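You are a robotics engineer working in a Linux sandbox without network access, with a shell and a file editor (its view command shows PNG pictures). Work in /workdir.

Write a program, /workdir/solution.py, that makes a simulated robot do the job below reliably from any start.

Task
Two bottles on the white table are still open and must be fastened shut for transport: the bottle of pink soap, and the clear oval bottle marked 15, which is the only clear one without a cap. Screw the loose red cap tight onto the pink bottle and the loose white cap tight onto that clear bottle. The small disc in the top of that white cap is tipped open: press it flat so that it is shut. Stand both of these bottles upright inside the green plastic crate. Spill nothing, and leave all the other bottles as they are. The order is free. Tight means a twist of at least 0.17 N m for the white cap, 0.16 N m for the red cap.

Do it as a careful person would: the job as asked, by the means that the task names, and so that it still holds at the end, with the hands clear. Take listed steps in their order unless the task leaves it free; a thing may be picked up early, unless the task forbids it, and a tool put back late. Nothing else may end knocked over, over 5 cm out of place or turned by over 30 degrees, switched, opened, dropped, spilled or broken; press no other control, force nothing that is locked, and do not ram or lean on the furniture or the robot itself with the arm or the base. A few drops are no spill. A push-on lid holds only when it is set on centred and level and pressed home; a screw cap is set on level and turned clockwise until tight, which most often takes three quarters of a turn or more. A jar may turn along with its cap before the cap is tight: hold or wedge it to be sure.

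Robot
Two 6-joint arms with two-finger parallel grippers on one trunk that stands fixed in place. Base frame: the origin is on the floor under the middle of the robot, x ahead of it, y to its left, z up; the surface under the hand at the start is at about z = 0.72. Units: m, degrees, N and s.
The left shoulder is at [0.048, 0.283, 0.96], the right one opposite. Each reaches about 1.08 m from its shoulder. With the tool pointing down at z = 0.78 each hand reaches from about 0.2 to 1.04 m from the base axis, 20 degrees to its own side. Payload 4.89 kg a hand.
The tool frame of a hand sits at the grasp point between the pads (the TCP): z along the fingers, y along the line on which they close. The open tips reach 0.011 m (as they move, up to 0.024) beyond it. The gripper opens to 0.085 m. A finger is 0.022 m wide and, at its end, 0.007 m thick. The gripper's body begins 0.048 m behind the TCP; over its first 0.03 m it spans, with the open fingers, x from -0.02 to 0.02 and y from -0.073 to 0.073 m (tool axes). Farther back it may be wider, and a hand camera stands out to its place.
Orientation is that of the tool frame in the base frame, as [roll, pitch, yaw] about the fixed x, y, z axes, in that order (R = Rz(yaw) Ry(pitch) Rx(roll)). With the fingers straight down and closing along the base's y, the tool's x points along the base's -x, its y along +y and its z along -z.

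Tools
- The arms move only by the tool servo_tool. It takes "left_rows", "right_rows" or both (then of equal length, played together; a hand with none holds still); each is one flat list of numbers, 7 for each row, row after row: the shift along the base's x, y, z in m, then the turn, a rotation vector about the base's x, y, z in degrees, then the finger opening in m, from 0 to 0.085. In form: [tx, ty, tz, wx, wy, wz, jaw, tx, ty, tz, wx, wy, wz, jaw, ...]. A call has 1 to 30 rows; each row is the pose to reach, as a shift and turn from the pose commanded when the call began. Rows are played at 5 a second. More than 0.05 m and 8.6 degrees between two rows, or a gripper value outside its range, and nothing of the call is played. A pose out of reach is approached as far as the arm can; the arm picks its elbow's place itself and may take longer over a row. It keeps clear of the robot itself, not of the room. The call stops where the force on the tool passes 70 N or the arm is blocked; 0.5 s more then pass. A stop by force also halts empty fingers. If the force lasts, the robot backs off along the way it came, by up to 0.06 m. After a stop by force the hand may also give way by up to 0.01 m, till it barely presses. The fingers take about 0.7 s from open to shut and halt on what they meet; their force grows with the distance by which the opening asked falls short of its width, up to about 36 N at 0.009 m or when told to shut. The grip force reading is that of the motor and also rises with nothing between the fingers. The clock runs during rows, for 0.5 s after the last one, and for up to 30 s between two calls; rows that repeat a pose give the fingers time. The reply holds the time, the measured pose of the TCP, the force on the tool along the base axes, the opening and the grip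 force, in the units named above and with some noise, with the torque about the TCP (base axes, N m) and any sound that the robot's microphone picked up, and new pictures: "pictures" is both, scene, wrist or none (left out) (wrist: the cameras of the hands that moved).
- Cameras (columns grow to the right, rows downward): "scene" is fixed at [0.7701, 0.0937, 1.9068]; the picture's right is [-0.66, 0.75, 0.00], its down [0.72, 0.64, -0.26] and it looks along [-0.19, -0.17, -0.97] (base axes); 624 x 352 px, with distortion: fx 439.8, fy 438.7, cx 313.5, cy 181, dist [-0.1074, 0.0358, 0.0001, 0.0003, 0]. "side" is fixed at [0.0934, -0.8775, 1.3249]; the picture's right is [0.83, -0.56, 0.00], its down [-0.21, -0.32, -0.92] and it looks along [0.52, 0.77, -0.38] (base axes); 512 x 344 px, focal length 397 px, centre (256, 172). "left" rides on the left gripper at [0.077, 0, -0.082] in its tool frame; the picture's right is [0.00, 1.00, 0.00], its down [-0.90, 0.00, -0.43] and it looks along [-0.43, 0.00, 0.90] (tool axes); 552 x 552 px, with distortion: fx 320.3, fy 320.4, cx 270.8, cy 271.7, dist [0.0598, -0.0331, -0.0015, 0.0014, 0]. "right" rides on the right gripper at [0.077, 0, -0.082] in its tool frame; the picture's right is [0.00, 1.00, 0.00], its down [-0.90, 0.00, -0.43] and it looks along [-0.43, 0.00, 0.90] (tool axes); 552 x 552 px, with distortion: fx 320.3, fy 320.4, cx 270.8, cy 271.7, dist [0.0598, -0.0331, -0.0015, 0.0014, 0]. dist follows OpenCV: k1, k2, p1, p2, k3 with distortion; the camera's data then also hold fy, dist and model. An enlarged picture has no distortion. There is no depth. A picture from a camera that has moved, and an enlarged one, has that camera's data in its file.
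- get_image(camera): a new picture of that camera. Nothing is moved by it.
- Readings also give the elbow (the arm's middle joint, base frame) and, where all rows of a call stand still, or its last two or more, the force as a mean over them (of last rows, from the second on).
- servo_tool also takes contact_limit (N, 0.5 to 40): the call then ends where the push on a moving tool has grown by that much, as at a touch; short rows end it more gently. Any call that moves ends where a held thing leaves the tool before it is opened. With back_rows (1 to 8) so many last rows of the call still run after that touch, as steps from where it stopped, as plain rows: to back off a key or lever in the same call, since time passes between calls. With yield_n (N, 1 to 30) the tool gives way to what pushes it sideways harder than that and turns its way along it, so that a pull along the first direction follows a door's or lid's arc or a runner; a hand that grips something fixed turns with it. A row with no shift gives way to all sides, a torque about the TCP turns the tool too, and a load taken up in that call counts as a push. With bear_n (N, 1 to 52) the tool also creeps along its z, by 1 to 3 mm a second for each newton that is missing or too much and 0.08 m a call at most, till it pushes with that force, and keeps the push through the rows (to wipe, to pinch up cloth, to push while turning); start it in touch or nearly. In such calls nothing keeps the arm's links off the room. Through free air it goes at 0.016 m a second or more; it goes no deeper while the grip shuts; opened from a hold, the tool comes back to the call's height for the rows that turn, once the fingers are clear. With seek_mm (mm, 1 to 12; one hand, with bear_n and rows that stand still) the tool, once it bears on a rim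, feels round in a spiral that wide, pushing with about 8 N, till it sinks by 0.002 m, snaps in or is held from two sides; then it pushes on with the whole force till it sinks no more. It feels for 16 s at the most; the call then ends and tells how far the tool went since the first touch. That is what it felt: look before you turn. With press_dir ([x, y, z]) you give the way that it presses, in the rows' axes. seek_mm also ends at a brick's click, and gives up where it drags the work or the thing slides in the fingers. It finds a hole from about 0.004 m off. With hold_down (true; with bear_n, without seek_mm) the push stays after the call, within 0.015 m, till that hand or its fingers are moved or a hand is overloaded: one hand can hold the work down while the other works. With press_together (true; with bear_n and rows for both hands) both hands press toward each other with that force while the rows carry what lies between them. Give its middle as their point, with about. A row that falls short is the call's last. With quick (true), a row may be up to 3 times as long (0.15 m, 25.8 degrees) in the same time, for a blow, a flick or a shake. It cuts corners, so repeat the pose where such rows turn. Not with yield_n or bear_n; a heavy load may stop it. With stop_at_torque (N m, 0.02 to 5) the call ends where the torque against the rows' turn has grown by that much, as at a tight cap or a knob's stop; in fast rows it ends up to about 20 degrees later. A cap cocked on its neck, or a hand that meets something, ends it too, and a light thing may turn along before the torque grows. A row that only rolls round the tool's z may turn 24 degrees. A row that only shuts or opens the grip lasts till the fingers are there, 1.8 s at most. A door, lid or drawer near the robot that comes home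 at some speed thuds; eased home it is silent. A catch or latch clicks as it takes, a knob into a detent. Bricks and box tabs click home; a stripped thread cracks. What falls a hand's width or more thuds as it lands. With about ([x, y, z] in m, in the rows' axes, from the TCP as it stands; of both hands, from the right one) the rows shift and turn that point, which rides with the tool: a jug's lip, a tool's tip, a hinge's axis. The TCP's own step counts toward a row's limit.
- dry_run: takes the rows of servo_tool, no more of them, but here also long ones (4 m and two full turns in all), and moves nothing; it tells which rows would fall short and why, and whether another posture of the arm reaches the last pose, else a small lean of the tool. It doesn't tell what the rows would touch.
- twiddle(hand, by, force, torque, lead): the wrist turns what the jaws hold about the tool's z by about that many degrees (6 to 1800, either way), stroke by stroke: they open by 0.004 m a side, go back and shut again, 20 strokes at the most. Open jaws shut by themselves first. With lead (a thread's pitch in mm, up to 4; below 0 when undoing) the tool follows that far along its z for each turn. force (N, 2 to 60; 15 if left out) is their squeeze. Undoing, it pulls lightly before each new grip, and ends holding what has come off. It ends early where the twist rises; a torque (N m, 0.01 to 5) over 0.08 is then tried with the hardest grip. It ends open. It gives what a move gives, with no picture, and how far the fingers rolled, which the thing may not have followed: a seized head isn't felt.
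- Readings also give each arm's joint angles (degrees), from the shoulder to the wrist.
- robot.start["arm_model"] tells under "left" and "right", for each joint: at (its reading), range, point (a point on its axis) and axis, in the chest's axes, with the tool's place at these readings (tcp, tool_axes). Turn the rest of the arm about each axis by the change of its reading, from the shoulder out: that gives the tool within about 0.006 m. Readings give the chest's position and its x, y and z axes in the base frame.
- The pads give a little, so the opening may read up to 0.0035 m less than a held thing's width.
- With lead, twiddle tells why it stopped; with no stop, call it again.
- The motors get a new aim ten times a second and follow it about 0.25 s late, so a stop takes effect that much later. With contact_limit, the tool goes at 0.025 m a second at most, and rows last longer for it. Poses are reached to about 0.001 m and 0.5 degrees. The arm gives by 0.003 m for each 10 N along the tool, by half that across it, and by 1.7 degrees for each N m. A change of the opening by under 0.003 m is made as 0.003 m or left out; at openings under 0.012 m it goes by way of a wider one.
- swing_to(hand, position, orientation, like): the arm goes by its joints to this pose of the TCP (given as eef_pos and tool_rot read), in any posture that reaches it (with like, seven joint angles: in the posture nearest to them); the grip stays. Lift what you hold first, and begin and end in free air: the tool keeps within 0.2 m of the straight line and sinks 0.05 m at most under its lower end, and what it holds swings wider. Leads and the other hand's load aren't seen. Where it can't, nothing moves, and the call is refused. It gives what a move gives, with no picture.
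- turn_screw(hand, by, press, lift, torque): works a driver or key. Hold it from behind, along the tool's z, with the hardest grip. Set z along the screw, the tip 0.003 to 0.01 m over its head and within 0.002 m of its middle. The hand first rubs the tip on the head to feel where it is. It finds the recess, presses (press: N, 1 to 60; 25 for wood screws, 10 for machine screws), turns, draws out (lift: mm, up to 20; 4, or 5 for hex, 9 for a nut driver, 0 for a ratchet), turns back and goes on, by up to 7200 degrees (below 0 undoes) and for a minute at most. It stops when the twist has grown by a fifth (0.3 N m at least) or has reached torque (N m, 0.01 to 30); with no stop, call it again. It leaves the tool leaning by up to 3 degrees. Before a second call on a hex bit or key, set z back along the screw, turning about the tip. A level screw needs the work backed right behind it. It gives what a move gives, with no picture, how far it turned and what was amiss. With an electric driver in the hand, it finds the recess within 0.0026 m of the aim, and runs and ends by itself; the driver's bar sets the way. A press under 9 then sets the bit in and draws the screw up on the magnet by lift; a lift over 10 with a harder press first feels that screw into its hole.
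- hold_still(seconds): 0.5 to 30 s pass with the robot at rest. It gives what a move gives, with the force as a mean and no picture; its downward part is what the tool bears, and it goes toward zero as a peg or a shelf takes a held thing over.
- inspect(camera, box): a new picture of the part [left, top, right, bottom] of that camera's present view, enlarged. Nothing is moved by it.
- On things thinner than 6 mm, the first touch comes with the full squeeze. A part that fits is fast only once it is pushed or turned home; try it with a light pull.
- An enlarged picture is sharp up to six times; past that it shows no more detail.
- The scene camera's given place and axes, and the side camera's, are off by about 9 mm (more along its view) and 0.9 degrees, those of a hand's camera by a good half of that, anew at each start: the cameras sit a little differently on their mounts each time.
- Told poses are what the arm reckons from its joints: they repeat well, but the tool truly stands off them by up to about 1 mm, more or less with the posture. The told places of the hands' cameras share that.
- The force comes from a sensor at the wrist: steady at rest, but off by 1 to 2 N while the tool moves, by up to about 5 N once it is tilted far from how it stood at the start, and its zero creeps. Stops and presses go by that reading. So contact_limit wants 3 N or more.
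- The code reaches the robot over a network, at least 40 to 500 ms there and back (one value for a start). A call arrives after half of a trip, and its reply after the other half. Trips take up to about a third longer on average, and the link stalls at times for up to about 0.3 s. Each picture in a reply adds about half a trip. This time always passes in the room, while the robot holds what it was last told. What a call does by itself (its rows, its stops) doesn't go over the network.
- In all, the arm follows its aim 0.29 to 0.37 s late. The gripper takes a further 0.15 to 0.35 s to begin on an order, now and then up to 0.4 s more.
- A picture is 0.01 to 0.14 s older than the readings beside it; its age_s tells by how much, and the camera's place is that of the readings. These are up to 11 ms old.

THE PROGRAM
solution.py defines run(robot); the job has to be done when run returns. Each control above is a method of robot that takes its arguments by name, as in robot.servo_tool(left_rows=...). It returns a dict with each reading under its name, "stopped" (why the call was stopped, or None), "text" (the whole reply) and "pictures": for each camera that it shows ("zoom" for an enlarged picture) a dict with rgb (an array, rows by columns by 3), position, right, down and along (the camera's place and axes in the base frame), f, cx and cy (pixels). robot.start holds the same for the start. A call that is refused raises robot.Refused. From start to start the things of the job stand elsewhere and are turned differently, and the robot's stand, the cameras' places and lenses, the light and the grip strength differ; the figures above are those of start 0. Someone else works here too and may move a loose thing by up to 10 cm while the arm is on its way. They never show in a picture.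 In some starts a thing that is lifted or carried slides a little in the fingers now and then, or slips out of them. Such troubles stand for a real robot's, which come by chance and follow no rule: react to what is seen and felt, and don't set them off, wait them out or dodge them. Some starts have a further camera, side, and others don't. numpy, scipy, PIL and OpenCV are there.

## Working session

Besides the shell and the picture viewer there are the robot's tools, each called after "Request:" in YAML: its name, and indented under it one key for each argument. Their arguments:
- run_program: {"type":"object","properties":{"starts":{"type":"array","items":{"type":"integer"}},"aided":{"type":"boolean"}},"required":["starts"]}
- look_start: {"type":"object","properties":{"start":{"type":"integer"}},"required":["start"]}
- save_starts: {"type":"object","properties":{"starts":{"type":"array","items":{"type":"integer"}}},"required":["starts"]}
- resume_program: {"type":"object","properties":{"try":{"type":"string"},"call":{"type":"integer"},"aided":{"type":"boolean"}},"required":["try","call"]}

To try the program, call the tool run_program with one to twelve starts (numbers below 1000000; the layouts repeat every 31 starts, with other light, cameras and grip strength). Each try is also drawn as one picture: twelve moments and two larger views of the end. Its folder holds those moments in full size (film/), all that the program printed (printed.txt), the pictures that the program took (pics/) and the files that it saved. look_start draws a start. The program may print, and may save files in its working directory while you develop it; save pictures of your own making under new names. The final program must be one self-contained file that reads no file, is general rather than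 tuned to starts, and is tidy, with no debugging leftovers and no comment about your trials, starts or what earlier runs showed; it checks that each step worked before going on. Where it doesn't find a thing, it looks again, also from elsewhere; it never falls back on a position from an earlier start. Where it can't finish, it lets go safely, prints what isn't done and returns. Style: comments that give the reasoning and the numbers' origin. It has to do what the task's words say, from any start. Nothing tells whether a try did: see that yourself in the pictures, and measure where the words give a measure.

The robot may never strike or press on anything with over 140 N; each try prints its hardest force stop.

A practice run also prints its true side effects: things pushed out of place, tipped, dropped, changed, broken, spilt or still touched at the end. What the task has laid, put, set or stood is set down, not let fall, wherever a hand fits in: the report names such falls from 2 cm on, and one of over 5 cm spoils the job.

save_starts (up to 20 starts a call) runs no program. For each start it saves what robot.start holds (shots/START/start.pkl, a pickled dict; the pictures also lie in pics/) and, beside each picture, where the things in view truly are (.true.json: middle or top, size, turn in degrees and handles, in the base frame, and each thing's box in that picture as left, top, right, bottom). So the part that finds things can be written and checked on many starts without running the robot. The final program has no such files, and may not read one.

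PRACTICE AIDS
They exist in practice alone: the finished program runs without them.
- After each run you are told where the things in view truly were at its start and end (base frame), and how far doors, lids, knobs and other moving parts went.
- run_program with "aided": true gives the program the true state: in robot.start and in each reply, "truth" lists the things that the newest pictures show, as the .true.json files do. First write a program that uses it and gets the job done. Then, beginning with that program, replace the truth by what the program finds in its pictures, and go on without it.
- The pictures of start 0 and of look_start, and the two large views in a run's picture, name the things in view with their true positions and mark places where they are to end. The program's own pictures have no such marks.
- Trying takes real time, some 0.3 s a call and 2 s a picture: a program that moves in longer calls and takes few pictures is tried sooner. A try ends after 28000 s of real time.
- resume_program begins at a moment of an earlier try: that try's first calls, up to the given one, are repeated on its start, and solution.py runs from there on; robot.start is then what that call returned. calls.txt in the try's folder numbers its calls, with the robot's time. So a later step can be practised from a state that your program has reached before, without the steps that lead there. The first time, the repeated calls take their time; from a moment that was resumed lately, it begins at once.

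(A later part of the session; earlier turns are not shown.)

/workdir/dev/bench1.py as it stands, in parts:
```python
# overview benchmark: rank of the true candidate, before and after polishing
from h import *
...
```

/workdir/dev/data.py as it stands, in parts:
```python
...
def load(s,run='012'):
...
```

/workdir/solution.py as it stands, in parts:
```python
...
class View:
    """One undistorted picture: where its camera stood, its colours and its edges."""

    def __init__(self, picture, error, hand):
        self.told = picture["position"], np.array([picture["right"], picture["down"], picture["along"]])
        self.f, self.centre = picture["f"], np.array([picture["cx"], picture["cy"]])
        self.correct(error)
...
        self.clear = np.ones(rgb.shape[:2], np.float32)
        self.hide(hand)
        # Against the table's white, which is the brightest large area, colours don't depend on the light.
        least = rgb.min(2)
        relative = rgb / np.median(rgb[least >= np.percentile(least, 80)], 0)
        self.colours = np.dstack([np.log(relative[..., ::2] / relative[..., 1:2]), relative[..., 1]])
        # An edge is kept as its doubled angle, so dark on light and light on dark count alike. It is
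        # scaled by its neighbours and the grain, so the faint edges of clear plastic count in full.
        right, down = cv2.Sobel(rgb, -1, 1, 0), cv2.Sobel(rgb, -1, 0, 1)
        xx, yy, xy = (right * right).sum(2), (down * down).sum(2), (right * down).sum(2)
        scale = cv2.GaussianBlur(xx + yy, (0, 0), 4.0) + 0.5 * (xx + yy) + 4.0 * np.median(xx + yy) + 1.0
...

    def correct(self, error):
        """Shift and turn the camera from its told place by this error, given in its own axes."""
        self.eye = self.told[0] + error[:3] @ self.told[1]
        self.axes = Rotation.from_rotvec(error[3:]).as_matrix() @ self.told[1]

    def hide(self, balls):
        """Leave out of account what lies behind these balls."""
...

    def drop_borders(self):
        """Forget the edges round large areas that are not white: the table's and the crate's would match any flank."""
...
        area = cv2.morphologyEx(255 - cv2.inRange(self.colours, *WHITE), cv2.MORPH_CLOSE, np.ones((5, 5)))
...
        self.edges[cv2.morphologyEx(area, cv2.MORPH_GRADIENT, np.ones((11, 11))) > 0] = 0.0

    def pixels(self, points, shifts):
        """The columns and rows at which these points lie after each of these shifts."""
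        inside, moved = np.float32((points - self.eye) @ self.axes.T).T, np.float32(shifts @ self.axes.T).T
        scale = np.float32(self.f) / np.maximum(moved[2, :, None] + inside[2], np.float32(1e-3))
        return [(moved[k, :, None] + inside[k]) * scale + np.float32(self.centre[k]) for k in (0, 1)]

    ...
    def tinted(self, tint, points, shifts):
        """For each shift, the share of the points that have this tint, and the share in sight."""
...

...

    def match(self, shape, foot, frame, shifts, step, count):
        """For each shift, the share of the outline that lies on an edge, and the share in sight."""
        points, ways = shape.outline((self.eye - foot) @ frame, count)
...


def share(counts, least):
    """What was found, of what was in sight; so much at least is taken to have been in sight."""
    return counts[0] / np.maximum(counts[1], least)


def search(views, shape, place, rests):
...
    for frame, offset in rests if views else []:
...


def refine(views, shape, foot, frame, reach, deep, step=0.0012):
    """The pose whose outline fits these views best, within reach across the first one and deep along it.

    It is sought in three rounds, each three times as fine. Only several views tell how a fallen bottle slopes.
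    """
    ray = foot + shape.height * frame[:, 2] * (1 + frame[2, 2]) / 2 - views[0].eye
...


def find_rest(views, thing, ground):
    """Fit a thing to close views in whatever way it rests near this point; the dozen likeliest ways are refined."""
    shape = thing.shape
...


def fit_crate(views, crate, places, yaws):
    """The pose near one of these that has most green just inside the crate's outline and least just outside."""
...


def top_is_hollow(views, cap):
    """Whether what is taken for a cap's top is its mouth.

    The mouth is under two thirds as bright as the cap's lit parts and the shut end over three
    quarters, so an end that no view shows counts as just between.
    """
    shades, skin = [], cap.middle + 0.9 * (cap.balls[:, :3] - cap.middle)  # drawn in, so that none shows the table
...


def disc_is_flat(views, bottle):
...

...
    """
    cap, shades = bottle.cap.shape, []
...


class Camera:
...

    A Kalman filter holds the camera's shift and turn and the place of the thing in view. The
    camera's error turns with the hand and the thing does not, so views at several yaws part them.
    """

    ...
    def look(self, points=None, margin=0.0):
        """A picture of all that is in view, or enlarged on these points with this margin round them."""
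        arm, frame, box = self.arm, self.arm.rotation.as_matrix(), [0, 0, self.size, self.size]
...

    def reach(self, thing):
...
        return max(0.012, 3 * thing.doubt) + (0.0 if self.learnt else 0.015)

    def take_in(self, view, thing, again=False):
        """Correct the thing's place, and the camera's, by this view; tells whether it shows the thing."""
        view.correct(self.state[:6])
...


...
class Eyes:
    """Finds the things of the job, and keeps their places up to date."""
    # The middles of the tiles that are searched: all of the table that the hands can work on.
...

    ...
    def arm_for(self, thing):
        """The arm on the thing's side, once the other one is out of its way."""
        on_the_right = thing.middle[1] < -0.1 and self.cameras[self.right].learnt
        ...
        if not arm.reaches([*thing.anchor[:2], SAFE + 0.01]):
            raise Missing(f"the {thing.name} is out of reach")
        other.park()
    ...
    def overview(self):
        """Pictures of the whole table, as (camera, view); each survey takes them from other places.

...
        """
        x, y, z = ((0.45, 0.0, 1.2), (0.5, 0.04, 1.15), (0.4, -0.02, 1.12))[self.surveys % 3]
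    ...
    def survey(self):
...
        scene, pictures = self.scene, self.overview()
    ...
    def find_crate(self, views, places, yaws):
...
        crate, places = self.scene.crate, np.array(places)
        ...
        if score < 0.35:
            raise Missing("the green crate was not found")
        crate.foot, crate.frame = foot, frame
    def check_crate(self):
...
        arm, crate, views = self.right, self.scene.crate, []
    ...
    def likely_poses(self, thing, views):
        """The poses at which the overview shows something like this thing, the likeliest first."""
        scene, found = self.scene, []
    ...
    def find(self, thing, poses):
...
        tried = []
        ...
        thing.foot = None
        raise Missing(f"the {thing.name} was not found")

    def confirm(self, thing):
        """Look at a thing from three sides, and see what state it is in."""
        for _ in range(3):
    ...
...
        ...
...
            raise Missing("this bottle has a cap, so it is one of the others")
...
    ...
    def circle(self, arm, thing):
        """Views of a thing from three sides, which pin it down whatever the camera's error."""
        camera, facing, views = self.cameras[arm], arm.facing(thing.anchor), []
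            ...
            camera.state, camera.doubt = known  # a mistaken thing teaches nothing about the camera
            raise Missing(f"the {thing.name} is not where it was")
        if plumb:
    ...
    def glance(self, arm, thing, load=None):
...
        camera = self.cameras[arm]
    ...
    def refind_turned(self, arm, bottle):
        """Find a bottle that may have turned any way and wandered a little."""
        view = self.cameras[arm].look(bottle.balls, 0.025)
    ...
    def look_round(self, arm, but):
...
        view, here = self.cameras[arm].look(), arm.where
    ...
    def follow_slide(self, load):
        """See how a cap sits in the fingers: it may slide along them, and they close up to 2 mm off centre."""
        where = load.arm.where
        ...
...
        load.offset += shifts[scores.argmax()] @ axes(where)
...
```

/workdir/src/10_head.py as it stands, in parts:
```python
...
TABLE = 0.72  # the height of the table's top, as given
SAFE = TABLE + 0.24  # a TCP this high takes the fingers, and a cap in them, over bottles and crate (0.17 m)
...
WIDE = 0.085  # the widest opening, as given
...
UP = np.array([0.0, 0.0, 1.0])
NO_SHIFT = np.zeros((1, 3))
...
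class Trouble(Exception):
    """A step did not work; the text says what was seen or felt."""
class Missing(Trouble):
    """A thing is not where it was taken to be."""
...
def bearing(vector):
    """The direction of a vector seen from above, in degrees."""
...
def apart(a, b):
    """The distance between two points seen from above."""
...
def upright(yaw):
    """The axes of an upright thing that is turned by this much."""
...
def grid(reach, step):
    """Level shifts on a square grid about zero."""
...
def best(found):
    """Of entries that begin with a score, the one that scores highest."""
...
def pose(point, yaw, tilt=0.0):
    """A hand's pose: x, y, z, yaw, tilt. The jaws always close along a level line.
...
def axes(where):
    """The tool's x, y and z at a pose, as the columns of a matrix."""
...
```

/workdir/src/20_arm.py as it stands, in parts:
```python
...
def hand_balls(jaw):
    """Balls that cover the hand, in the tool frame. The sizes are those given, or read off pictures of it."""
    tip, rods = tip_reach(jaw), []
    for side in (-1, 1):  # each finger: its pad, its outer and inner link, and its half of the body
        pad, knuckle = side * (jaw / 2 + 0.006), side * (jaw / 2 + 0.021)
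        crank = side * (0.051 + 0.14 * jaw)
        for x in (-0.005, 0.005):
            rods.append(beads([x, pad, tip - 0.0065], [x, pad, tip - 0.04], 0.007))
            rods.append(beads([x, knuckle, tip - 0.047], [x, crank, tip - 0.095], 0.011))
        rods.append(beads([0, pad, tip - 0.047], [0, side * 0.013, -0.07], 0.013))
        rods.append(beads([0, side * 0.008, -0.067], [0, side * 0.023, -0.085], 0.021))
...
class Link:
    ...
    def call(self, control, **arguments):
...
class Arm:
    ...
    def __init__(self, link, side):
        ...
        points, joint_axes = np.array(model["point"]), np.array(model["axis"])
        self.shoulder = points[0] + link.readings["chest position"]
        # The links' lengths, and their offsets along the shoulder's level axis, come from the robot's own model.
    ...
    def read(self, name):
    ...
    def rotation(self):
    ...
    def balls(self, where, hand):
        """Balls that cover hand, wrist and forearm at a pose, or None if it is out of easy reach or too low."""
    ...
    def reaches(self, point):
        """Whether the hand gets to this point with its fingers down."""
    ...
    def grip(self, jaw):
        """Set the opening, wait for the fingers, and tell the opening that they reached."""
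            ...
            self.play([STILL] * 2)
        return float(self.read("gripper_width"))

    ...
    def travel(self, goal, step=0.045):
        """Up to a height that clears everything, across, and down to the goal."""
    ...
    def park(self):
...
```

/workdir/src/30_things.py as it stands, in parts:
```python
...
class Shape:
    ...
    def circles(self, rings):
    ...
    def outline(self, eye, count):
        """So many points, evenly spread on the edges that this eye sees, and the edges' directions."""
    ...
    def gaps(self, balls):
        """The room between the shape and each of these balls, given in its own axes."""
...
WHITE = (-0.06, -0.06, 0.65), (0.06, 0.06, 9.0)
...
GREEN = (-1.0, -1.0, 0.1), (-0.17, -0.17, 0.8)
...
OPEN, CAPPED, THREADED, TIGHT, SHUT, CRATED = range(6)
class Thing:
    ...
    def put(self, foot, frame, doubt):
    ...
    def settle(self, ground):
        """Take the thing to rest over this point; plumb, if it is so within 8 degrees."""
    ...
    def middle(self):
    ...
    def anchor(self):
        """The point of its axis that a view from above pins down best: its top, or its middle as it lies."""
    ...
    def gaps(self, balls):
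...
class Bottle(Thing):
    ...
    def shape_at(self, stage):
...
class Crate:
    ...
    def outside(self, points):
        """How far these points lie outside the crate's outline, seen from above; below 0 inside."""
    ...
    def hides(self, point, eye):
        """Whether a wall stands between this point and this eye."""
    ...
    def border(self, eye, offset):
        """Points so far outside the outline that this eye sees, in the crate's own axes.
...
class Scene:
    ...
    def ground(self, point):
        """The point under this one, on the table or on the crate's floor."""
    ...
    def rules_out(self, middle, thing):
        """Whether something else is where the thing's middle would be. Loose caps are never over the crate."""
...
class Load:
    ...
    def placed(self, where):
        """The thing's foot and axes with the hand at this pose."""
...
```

```bash
cd /workdir
cat > src/40_vision.py <<'E'


# ---------------------------------------------------------------------------------------------- pictures


class View:
    """One undistorted picture: where its camera stood, its colours and its edges."""

    def __init__(self, picture, error, hand):
        self.told = picture["position"], np.array([picture["right"], picture["down"], picture["along"]])
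        self.f, self.centre = picture["f"], np.array([picture["cx"], picture["cy"]])
        self.correct(error)
        rgb = cv2.GaussianBlur(picture["rgb"].astype(np.float32), (0, 0), 1.2) + 1.0  # this evens out the grain
        self.clear = np.ones(rgb.shape[:2], np.float32)
        self.hide(hand)
        # Against the table's white, which is the brightest large area, colours don't depend on the light.
        least = rgb.min(2)
        relative = rgb / np.median(rgb[least >= np.percentile(least, 80)], 0)
        self.colours = np.dstack([np.log(relative[..., ::2] / relative[..., 1:2]), relative[..., 1]])
        # An edge is kept as its doubled angle, so dark on light and light on dark count alike. It is
        # scaled by its neighbours and the grain, so the faint edges of clear plastic count in full.
        right, down = cv2.Sobel(rgb, -1, 1, 0), cv2.Sobel(rgb, -1, 0, 1)
        xx, yy, xy = (right * right).sum(2), (down * down).sum(2), (right * down).sum(2)
        scale = cv2.GaussianBlur(xx + yy, (0, 0), 4.0) + 0.5 * (xx + yy) + 4.0 * np.median(xx + yy) + 1.0
        self.edges, self.layers = np.dstack([yy - xx, -2 * xy]) / scale[..., None], {}

    def correct(self, error):
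        """Shift and turn the camera from its told place by this error, given in its own axes."""
        self.eye = self.told[0] + error[:3] @ self.told[1]
        self.axes = Rotation.from_rotvec(error[3:]).as_matrix() @ self.told[1]

    def hide(self, balls):
        """Leave out of account what lies behind these balls."""
        for inside, radius in zip((balls[:, :3] - self.eye) @ self.axes.T, balls[:, 3]):
            if inside[2] > 1.5 * radius:
                column, row = self.centre + self.f * inside[:2] / inside[2]
                size = self.f * radius * np.linalg.norm(inside) / inside[2] ** 2
                cv2.circle(self.clear, (int(column), int(row)), int(size), 0, -1)

    def drop_borders(self):
        """Forget the edges round large areas that are not white: the table's and the crate's would match any flank."""
        wider_than_a_bottle = cv2.getStructuringElement(cv2.MORPH_ELLIPSE, (71, 71))
        area = cv2.morphologyEx(255 - cv2.inRange(self.colours, *WHITE), cv2.MORPH_CLOSE, np.ones((5, 5)))
        area = cv2.morphologyEx(area, cv2.MORPH_OPEN, wider_than_a_bottle)
        self.edges[cv2.morphologyEx(area, cv2.MORPH_GRADIENT, np.ones((11, 11))) > 0] = 0.0

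    def pixels(self, points, shifts):
        """The columns and rows at which these points lie after each of these shifts."""
        inside, moved = np.float32((points - self.eye) @ self.axes.T).T, np.float32(shifts @ self.axes.T).T
        scale = np.float32(self.f) / np.maximum(moved[2, :, None] + inside[2], np.float32(1e-3))
        return [(moved[k, :, None] + inside[k]) * scale + np.float32(self.centre[k]) for k in (0, 1)]

    def sample(self, image, points, shifts):
        return cv2.remap(image, *self.pixels(points, shifts), cv2.INTER_LINEAR)

    def brightness(self, points):
        return self.sample(self.colours, points.reshape(-1, 3), NO_SHIFT)[0, :, 2]

    def tinted(self, tint, points, shifts):
        """For each shift, the share of the points that have this tint, and the share in sight."""
        if tint not in self.layers:
            self.layers[tint] = np.dstack([cv2.inRange(self.colours, *tint) / np.float32(255) * self.clear, self.clear])
        return np.stack([layer.mean(1) for layer in cv2.split(self.sample(self.layers[tint], points, shifts))])

    def blurred_edges(self, pixels):
        """The edges blurred by about so many pixels, and what is in sight. Blurs go by steps of 1.3, to be reused."""
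        blur = max(0.6, 1.3 ** round(np.log(pixels) / np.log(1.3)))
        if blur not in self.layers:
            edges = cv2.GaussianBlur(self.edges * self.clear[..., None], (0, 0), blur)
            self.layers[blur] = np.dstack([edges * np.float32(np.hypot(1, blur / 1.4)), self.clear])  # as high as before
        return self.layers[blur]

    def match(self, shape, foot, frame, shifts, step, count):
        """For each shift, the share of the outline that lies on an edge, and the share in sight."""
        points, ways = shape.outline((self.eye - foot) @ frame, count)
        points = foot + points @ frame.T
        here, there = (np.dot([1, 1j], np.squeeze(self.pixels(spots, NO_SHIFT)))
                       for spots in (points, points + 0.002 * ways @ frame.T))
        lengths = np.abs(there - here) + 1e-6
        doubled = (there - here) ** 2 / lengths
        weights = np.zeros((count, 3, 2), np.float32)
        weights[:, 0, 0], weights[:, 1, 0], weights[:, 2, 1] = np.array([doubled.real, doubled.imag, lengths]) / lengths.sum()
        # The edges are blurred by most of a step between the shifts, so that none falls between two of them.
        edges = self.blurred_edges(0.6 * step * self.f / np.linalg.norm(points.mean(0) - self.eye))
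        return (self.sample(edges, points, shifts).reshape(len(shifts), -1) @ weights.reshape(-1, 2)).T


def share(counts, least):
    """What was found, of what was in sight; so much at least is taken to have been in sight.

    For an outline this is its score: a thing in plain view has 0.4 or more, bare table under 0.2.
    """
    return counts[0] / np.maximum(counts[1], least)


def search(views, shape, place, rests):
    """For each of these rests, the best pose of a shape within 0.04 m of a place, as (score, foot, axes)."""
    shifts = grid(0.04, 0.004)
    for frame, offset in rests if views else []:
        foot = place + offset
        tint = share(sum(view.tinted(shape.tint, foot + shape.core @ frame.T, shifts) for view in views), 0.7)
        if tint.max() > 0.3:  # the colour is quick to test, and rules out most places
            counts = sum(view.match(shape, foot, frame, shifts, 0.004, 60) for view in views)
            # A label or a gleam may take a fifth of the colour; one view alone counts less than two.
            scores = share(counts, min(1.5, 0.7 * len(views))) * np.minimum(1.25 * tint, 1.0)
            yield scores.max(), foot + shifts[scores.argmax()], frame


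def refine(views, shape, foot, frame, reach, deep, step=0.0012):
    """The pose whose outline fits these views best, within reach across the first one and deep along it.

    It is sought in three rounds, each three times as fine. Only several views tell how a fallen bottle slopes.
    """
    ray = foot + shape.height * frame[:, 2] * (1 + frame[2, 2]) / 2 - views[0].eye
    across = np.cross(views[0].axes[1], ray)
    basis = np.array([way / np.linalg.norm(way) for way in (across, np.cross(ray, across), ray)])
    oval, plumb = shape.long > shape.short, abs(frame[2, 2]) > 0.999
    pivots = frame.T[:2 + oval] if len(views) > 1 and shape.tall and not plumb else [UP * (oval or not plumb)]
    for swing in (24.0, 7.0, 2.0):
        shifts = (grid(reach, step) + np.linspace(-deep, deep, 5)[:, None, None] * UP).reshape(-1, 3) @ basis
        count = 100 if step > 0.0009 else 300  # a fine round takes more points, against the grain
        for pivot in pivots:
            found, turns = [], np.unique(np.outer(np.linspace(-swing, swing, 7), pivot), axis=0)
            for turn in Rotation.from_rotvec(turns, degrees=True).as_matrix():
                start = foot + shape.height / 2 * (frame - turn @ frame)[:, 2]
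                counts = sum(view.match(shape, start, turn @ frame, shifts, step, count) for view in views)
                scores = share(counts, 0.4 * min(len(views), 4))  # the fingers may hide over half of the outline
                found.append((scores.max(), start + shifts[scores.argmax()], turn @ frame))
            score, foot, frame = best(found)
        reach, deep, step = 4 * step / 3, deep / 2.5, step / 3
    return score, foot, frame


def find_rest(views, thing, ground):
    """Fit a thing to close views in whatever way it rests near this point; the dozen likeliest ways are refined."""
    shape = thing.shape
    found = sorted(search(views, shape, ground, shape.rests(fallen=True)), key=lambda entry: -entry[0])[:12]
    if found:
        deep = 0.012 if shape.tall else 0.002  # a bottle may lean on something; a cap lies on the table
        _, foot, frame = best(refine(views, shape, foot, frame, 0.006, deep, 0.002) for _, foot, frame in found)
        thing.put(*refine(views, shape, foot, frame, 0.002, 0.002)[1:], 0.002)
        if thing.stands or not shape.tall:
            thing.settle(np.array([*thing.middle[:2], ground[2]]))


def fit_crate(views, crate, places, yaws):
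    """The pose near one of these that has most green just inside the crate's outline and least just outside."""
    for span, step, turns in ((0.04, 0.02, [0.0]), (0.025, 0.005, np.arange(-6, 6.1, 1.0))):  # coarse, then fine
        shifts, found = grid(span, step), []
        for place, yaw in product(places, np.add.outer(yaws, turns).ravel()):
            frame, scores = upright(yaw), 0.0
            for offset in step * np.array([-1.8, -0.6, 0.6, 1.8]):
                borders = [place + crate.border((view.eye - place) @ frame, offset) @ frame.T for view in views]
                green = sum(view.tinted(GREEN, border, shifts) for view, border in zip(views, borders))
                scores = scores - np.sign(offset) * share(green, 0.5) / 2
            found.append((scores.max(), place + shifts[scores.argmax()], yaw))
        score, foot, yaw = best(found)
        places, yaws = [foot], [yaw]
    return score, foot, upright(yaw)


def top_is_hollow(views, cap):
    """Whether what is taken for a cap's top is its mouth.

    The mouth is under two thirds as bright as the cap's lit parts and the shut end over three
    quarters, so an end that no view shows counts as just between.
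    """
    shades, skin = [], cap.middle + 0.9 * (cap.balls[:, :3] - cap.middle)  # drawn in, so that none shows the table
    for outward in (-cap.frame[:, 2], cap.frame[:, 2]):
        face = cap.middle + cap.shape.height / 2 * outward
        patch = face + grid(0.006, 0.003) @ cap.frame.T
        seen = [np.median(view.brightness(patch)) / np.percentile(view.brightness(skin), 80)
                for view in views if (view.eye - face) @ outward > 0.1 * np.linalg.norm(view.eye - face)]
        shades.append(np.mean(seen or 0.75))
    return shades[1] < shades[0]


def disc_is_flat(views, bottle):
    """Whether the disc lies flush with the cap's rim.

    Of a ring just inside the rim, a tipped disc shades the darkest twelfth by 12 % or more, a flat one by 4 %.
    """
    cap, shades = bottle.cap.shape, []
    ring = cap.circles(np.array([[cap.height, radius, radius] for radius in (0.0098, 0.0104, 0.011)]))[:, :-1]
    for view in views:
        _, foot, _ = refine([view], cap, bottle.foot + bottle.seat * UP, np.eye(3), 0.002, 0.002)
        sectors = view.brightness(foot + ring).reshape(3, 12, -1).mean((0, 2))
        shades.append(sectors.min() / np.median(sectors))
    say("disc", np.round(shades, 2))
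    return np.mean(shades) > 0.92


class Camera:
    """A hand's camera. It sits some millimetres and half a degree off its told place, which it learns.

    A Kalman filter holds the camera's shift and turn and the place of the thing in view. The
    camera's error turns with the hand and the thing does not, so views at several yaws part them.
    """

    def __init__(self, arm):
        picture, frame = arm.link.readings["pictures"][arm.side], arm.rotation.as_matrix()
        self.arm, self.f, self.size = arm, picture["f"], len(picture["rgb"])
        self.centre = np.array([picture["cx"], picture["cy"]])
        self.place = (picture["position"] - arm.read("eef_pos")) @ frame
        self.axes = np.array([picture["right"], picture["down"], picture["along"]]) @ frame
        # At first the doubt is the error given for a hand's camera, in m and radians.
        self.state, self.doubt = np.zeros(9), np.diag([0.004] * 3 + [0.009] * 3 + [0.0] * 3) ** 2
        self.learnt = False

    def look(self, points=None, margin=0.0):
        """A picture of all that is in view, or enlarged on these points with this margin round them."""
        arm, frame, box = self.arm, self.arm.rotation.as_matrix(), [0, 0, self.size, self.size]
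        if points is not None:
            inside = ((points[:, :3] - arm.read("eef_pos")) @ frame - self.place) @ self.axes.T - self.state[:3]
            spots = self.centre + self.f * inside[:, :2] / inside[:, 2:]
            side = np.ptp(spots, axis=0).max() + 2 * margin * self.f / inside[:, 2].min()
            side = int(np.clip(side, self.size / 6, self.size))  # past six times an enlargement shows no more
            left, top = np.clip((spots.min(0) + spots.max(0) - side) / 2, 0, self.size - side)
            box = [int(left), int(top), int(left) + side, int(top) + side]
        picture = arm.link.call("inspect", camera=arm.side, box=box)["pictures"]["zoom"]
        hand = hand_balls(arm.read("gripper_width"))
        return View(picture, self.state[:6], np.c_[arm.read("eef_pos") + hand[:, :3] @ frame.T, hand[:, 3]])

    def reach(self, thing):
        """How far from its supposed place a thing may show: three times its doubt, and the camera's."""
        return max(0.012, 3 * thing.doubt) + (0.0 if self.learnt else 0.015)

    def take_in(self, view, thing, again=False):
        """Correct the thing's place, and the camera's, by this view; tells whether it shows the thing."""
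        view.correct(self.state[:6])
        deep = 0.003 if self.learnt else 0.014
        score, foot, frame = refine([view], thing.shape, thing.foot, thing.frame, self.reach(thing), deep)
        say("glance", self.arm.side, thing.name, round(score, 2), ((foot - thing.foot) * 1000).round(1), round(thing.doubt * 1000, 1))
        if score < SEEN:
            return False
        seen = foot + (thing.anchor - thing.foot) @ thing.frame @ frame.T
        inside = view.axes @ (seen - view.eye)
        aside = np.linalg.norm(np.cross(view.axes @ (seen - thing.anchor), inside)) / np.linalg.norm(inside)
        if self.learnt and aside > 0.002 + 3 * thing.doubt:
            thing.doubt, again = 0.01, False  # it has been nudged, so what was known of it is void
        if not again:  # a new thing's height is known, since it rests on the table or in the crate
            self.state[6:] = thing.anchor
            self.doubt[6:], self.doubt[:, 6:] = 0.0, 0.0
            self.doubt[6:, 6:] = np.diag([thing.doubt, thing.doubt, 0.0008]) ** 2
        slope = np.hstack([-np.eye(3), -np.cross(np.eye(3), inside), view.axes])
        # A fit is good to about 0.25 mm across the view; its depth comes from the size, to 1.5 %.
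        noise = 0.00025 ** 2 * np.eye(3) + 0.015 ** 2 * np.outer(inside, inside)
        gain = self.doubt @ slope.T @ np.linalg.inv(slope @ self.doubt @ slope.T + noise)
        self.state = self.state + gain @ view.axes @ (seen - self.state[6:])
        self.doubt = self.doubt - gain @ slope @ self.doubt
        doubt = np.sqrt(self.doubt[6, 6] + self.doubt[7, 7])
        thing.put([*(foot + self.state[6:] - seen)[:2], thing.foot[2]], frame, doubt)
        return True
E
cat > src/45_eyes.py <<'E'


# ----------------------------------------------------------------------------------------------- looking


class Eyes:
    """Finds the things of the job, and keeps their places up to date."""
    # The middles of the tiles that are searched: all of the table that the hands can work on.
    places = [np.array([x, y, TABLE]) for x in np.arange(0.28, 0.82, TILE) for y in np.arange(-0.63, 0.64, TILE)]

    def __init__(self, scene, left, right):
        self.scene, self.left, self.right = scene, left, right
        self.cameras = {left: Camera(left), right: Camera(right)}
        self.surveys = 0

    def arm_for(self, thing):
        """The arm on the thing's side, once the other one is out of its way."""
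        on_the_right = thing.middle[1] < -0.1 and self.cameras[self.right].learnt
        arm, other = (self.right, self.left) if on_the_right else (self.left, self.right)
        if not arm.reaches([*thing.anchor[:2], SAFE + 0.01]):
            raise Missing(f"the {thing.name} is out of reach")
        other.park()
        return arm

    def overview(self):
        """Pictures of the whole table, as (camera, view); each survey takes them from other places.

        From 0.4 m up, stops 0.22 m apart show each spot at least twice.
        """
        x, y, z = ((0.45, 0.0, 1.2), (0.5, 0.04, 1.15), (0.4, -0.02, 1.12))[self.surveys % 3]
        stops = [(self.left, [x, y + sideways, z]) for sideways in (0.45, 0.22, 0.0, -0.22)]
        if self.cameras[self.right].learnt:  # by now something may lie in the crate
            stops = [(self.right, [x + 0.1, y + sideways, z]) for sideways in (-0.44, -0.24)] + stops
        self.surveys += 1
        pictures = []
        for arm, point in stops:
            (self.right if arm is self.left else self.left).park()
            arm.travel(pose(point, 0.0))
            arm.grip(WIDE)  # shut fingers would stand in the middle of the picture
            view = self.cameras[arm].look()
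            view.drop_borders()
            pictures.append((self.cameras[arm], view))
        return pictures

    def survey(self):
        """Find everything anew. Where a thing was last seen is only the first place to look."""
        scene, pictures = self.scene, self.overview()

        def views():  # with all that the cameras have learnt of their errors by now
            for camera, view in pictures:
                view.correct(camera.state[:6])
            return [view for _, view in pictures]

        last_seen = {thing: [(thing.foot, thing.frame)] for thing in scene.things}
        for thing in last_seen:
            thing.foot = None
        self.find_crate(views(), self.places, np.arange(0, 180, 10))
        for bottle in scene.bottles:
            self.find(bottle, chain(last_seen.get(bottle, []), self.likely_poses(bottle, views())))
            if bottle.stage == OPEN:
                self.find(bottle.cap, chain(last_seen.get(bottle.cap, []), self.likely_poses(bottle.cap, views())))
        self.find_crate(views(), [scene.crate.foot], [bearing(scene.crate.frame[:, 0])])
        # Clutter is whatever no view shows as white table, and is not one of the job's things or its shadow.
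        points = np.mean(self.places, 0) + grid(0.6, 0.01)
        points = points[sum(view.tinted(WHITE, NO_SHIFT, points)[0] for view in views()) < 0.5]
        specks = np.c_[points, np.zeros(len(points))]
        scene.clutter = points[np.all([thing.gaps(specks) > 0.025 for thing in scene.things], 0)]

    def find_crate(self, views, places, yaws):
        """Fit the crate near the greenest of these places. It scores 0.7 or more where it is; half of that will do."""
        crate, places = self.scene.crate, np.array(places)
        green = share(sum(view.tinted(GREEN, grid(0.08, 0.04) + 0.1 * UP, places) for view in views), 0.5)
        score, foot, frame = fit_crate(views, crate, places[green >= 0.6 * green.max()], yaws)
        say("crate", round(score, 2), foot, round(bearing(frame[:, 0]), 1))
        if score < 0.35:
            raise Missing("the green crate was not found")
        crate.foot, crate.frame = foot, frame

    def check_crate(self):
        """Fit the crate again from two places above it; it may have been moved by 0.1 m."""
        arm, crate, views = self.right, self.scene.crate, []
        self.left.park()
        for sideways in (0.1, -0.1):
            arm.travel(pose([crate.foot[0] - 0.07, crate.foot[1] + sideways, 1.17], 0.0))
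            views.append(self.cameras[arm].look())
        self.find_crate(views, crate.foot + grid(TILE, TILE), bearing(crate.frame[:, 0]) + np.arange(-30, 31, 10))

    def likely_poses(self, thing, views):
        """The poses at which the overview shows something like this thing, the likeliest first."""
        scene, found = self.scene, []
        rests = thing.shape.rests(fallen=self.surveys > 1)
        for place in map(scene.ground, self.places):
            in_sight = [view for view in views if not scene.crate.hides(place, view.eye)]
            found += search(in_sight, thing.shape, place, rests)
        for score, foot, frame in sorted(found, key=lambda entry: -entry[0]):
            if score > SEEN / 2:  # from so far off, clear plastic is faint; the close look decides
                say("likely", thing.name, round(score, 2))
                yield foot, frame

    def find(self, thing, poses):
        """Look at these poses from close by, up to eight different ones, till the thing is at one."""
        tried = []
        for foot, frame in poses:
            thing.put(foot, frame, 0.007)  # an overview is good to the camera's error, seen from 0.5 m
            thing.settle(self.scene.ground(thing.middle))
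            if len(tried) == 8:
                break
            new = all(np.linalg.norm(thing.anchor - other) > 0.01 for other in tried)
            if new and not self.scene.rules_out(thing.middle, thing):
                tried.append(thing.anchor)
                say("candidate", thing.name, thing.foot, thing.frame[:, 2].round(2))
                with suppress(Missing):
                    self.confirm(thing)
                    return
        thing.foot = None
        raise Missing(f"the {thing.name} was not found")

    def confirm(self, thing):
        """Look at a thing from three sides, and see what state it is in."""
        for _ in range(3):
            aim = thing.middle
            views = self.circle(self.arm_for(thing), thing)
            if np.linalg.norm(thing.middle - aim) < 0.02:  # else the enlarged views showed only a part of it
                break
        if isinstance(thing, Bottle):
            self.judge_stage(thing, views)
        elif top_is_hollow(views, thing):
            thing.put(thing.foot + thing.shape.height * thing.frame[:, 2], thing.frame * [1, -1, -1], thing.doubt)
            say("cap axis", thing.frame[:, 2])

    def judge_stage(self, bottle, views):
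        """Set the bottle's stage back where the views show that some of the work has come undone."""
        bare, capped = (refine(views, bottle.shape_at(stage), bottle.foot, bottle.frame, 0.002, 0.002)[0]
                        for stage in (OPEN, max(bottle.stage, CAPPED)))
        say("bare", bare, "capped", capped)
        if bottle.stage == OPEN and capped > bare:
            raise Missing("this bottle has a cap, so it is one of the others")
        if bottle.stage == CAPPED and bare > capped:
            bottle.reach(OPEN)
        if bottle.stage >= SHUT and bottle.disc and not (bottle.stands and disc_is_flat(views, bottle)):
            bottle.reach(TIGHT)  # a fall may jolt the disc by less than shows, so it is pressed again
        if bottle.stage >= SHUT:
            bottle.reach(CRATED if bottle.stands and self.scene.crate.outside(bottle.foot) < 0 else SHUT)

    def circle(self, arm, thing):
        """Views of a thing from three sides, which pin it down whatever the camera's error."""
        camera, facing, views = self.cameras[arm], arm.facing(thing.anchor), []
        side = 1 if arm.where[3] > arm.facing(arm.where) else -1
        for turn in (120, 0, -120):
            arm.travel(pose([*thing.anchor[:2], SAFE + 0.01], facing + side * turn))
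            views.append(camera.look(thing.balls, camera.reach(thing)))
        views = [view for view in views if not self.scene.crate.hides(thing.middle, view.eye)] or views
        if self.surveys > 1 and camera.learnt:  # the overview tells only roughly how a fallen thing rests
            find_rest(views, thing, self.scene.ground(thing.middle))
        known, plumb = (camera.state.copy(), camera.doubt.copy()), abs(thing.frame[2, 2]) > 0.99
        if plumb:
            seen = False
            for view in views:
                seen |= camera.take_in(view, thing, again=seen)
        for view in views:
            view.correct(camera.state[:6])
        score = refine(views, thing.shape, thing.foot, thing.frame, 0.002, 0.002)[0]
        say("circle", score, thing.foot, thing.frame[:, 2])
        if score < (SEEN if thing.shape.tall else PLAIN):  # a cap's short outline is more easily matched by chance
            camera.state, camera.doubt = known  # a mistaken thing teaches nothing about the camera
            raise Missing(f"the {thing.name} is not where it was")
        if plumb:
            thing.settle(self.scene.ground(thing.middle))
            camera.learnt = True
        return views

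    def glance(self, arm, thing, load=None):
        """Look at a thing from where the hand is, past what it holds, and correct the thing's place."""
        camera = self.cameras[arm]
        for _ in range(3):  # grain and exposure differ from picture to picture
            view = camera.look(thing.balls, camera.reach(thing))
            if load:
                view.hide(load.balls(arm.where) + [0, 0, 0, 0.005])
            if camera.take_in(view, thing):
                return
        raise Missing(f"the {thing.name} is not where it was")

    def refind_turned(self, arm, bottle):
        """Find a bottle that may have turned any way and wandered a little."""
        view = self.cameras[arm].look(bottle.balls, 0.025)
        _, foot, frame = best(refine([view], bottle.shape, bottle.foot, frame, 0.012, 0.003)
                              for frame, _ in bottle.shape.rests(fallen=False))
        bottle.put([*foot[:2], bottle.foot[2]], frame, 0.003)

    def look_round(self, arm, but):
        """Before a hand goes down among the things: where another one seems to have been moved, go and see."""
        view, here = self.cameras[arm].look(), arm.where
        view.drop_borders()
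        for thing in [other for other in self.scene.things if other is not but]:
            found = [entry for shift in grid(TILE, TILE)
                     for entry in search([view], thing.shape, thing.foot + shift, [(thing.frame, 0.0)])]
            score, foot, _ = best(found or [(0.0, thing.foot, None)])
            moved = apart(foot, thing.foot) > 0.02 and not self.scene.rules_out(foot + thing.middle - thing.foot, thing)
            if moved and score > PLAIN and arm.reaches([*thing.anchor[:2], SAFE]):
                say("round", thing.name, round(score, 2), foot - thing.foot)
                arm.travel(pose([*thing.anchor[:2], SAFE], arm.facing(thing.anchor)))
                self.glance(arm, thing)
                arm.travel(here)

    def follow_slide(self, load):
        """See how a cap sits in the fingers: it may slide along them, and they close up to 2 mm off centre."""
        where = load.arm.where
        shifts = np.array([high * UP + aside * axes(where)[:, 1]
                           for high in np.arange(-0.012, 0.006, 0.0003) for aside in np.arange(-0.003, 0.003, 0.00015)])
        view = self.cameras[load.arm].look(load.balls(where), 0.012)
        scores = share(view.match(load.thing.shape, *load.placed(where), shifts, 0.0005, 300), 0.4)
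        say("slide", load.thing.name, round(scores.max(), 2), (shifts[scores.argmax()] @ axes(where) * 1000).round(1))
        if scores.max() < SEEN:
            raise Trouble(f"the {load.thing.name} does not show straight in the fingers")
        load.offset += shifts[scores.argmax()] @ axes(where)
E
python3 - <<'E'
p='/workdir/src/40_vision.py'; s=open(p).read()
s=s.replace('''pictures


class View:''','''pictures

# An outline's score is the share of it that lies on edges in a picture: 0.4 or more where the thing is
# in plain view, and under 0.2 where it is not there. The bounds lie between these.
SEEN, PLAIN = 0.27, 0.35
TILE = 0.084  # the side of the square that one search covers, in steps of 0.004 m


class View:''')
s=s.replace('''    """What was found, of what was in sight; so much at least is taken to have been in sight.

    For an outline this is its score: a thing in plain view has 0.4 or more, bare table under 0.2.
    """
''','''    """What was found, of what was in sight; so much at least is taken to have been in sight."""
''')
s=s.replace('''"""For each of these rests, the best pose of a shape within 0.04 m of a place, as (score, foot, axes)."""
    shifts = grid(0.04, 0.004)''','''"""For each of these rests, the best pose of a shape in the tile round a place, as (score, foot, axes)."""
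    shifts = grid((TILE - 0.004) / 2, 0.004)''')
open(p,'w').write(s)
E
```

```text
(no output)
```

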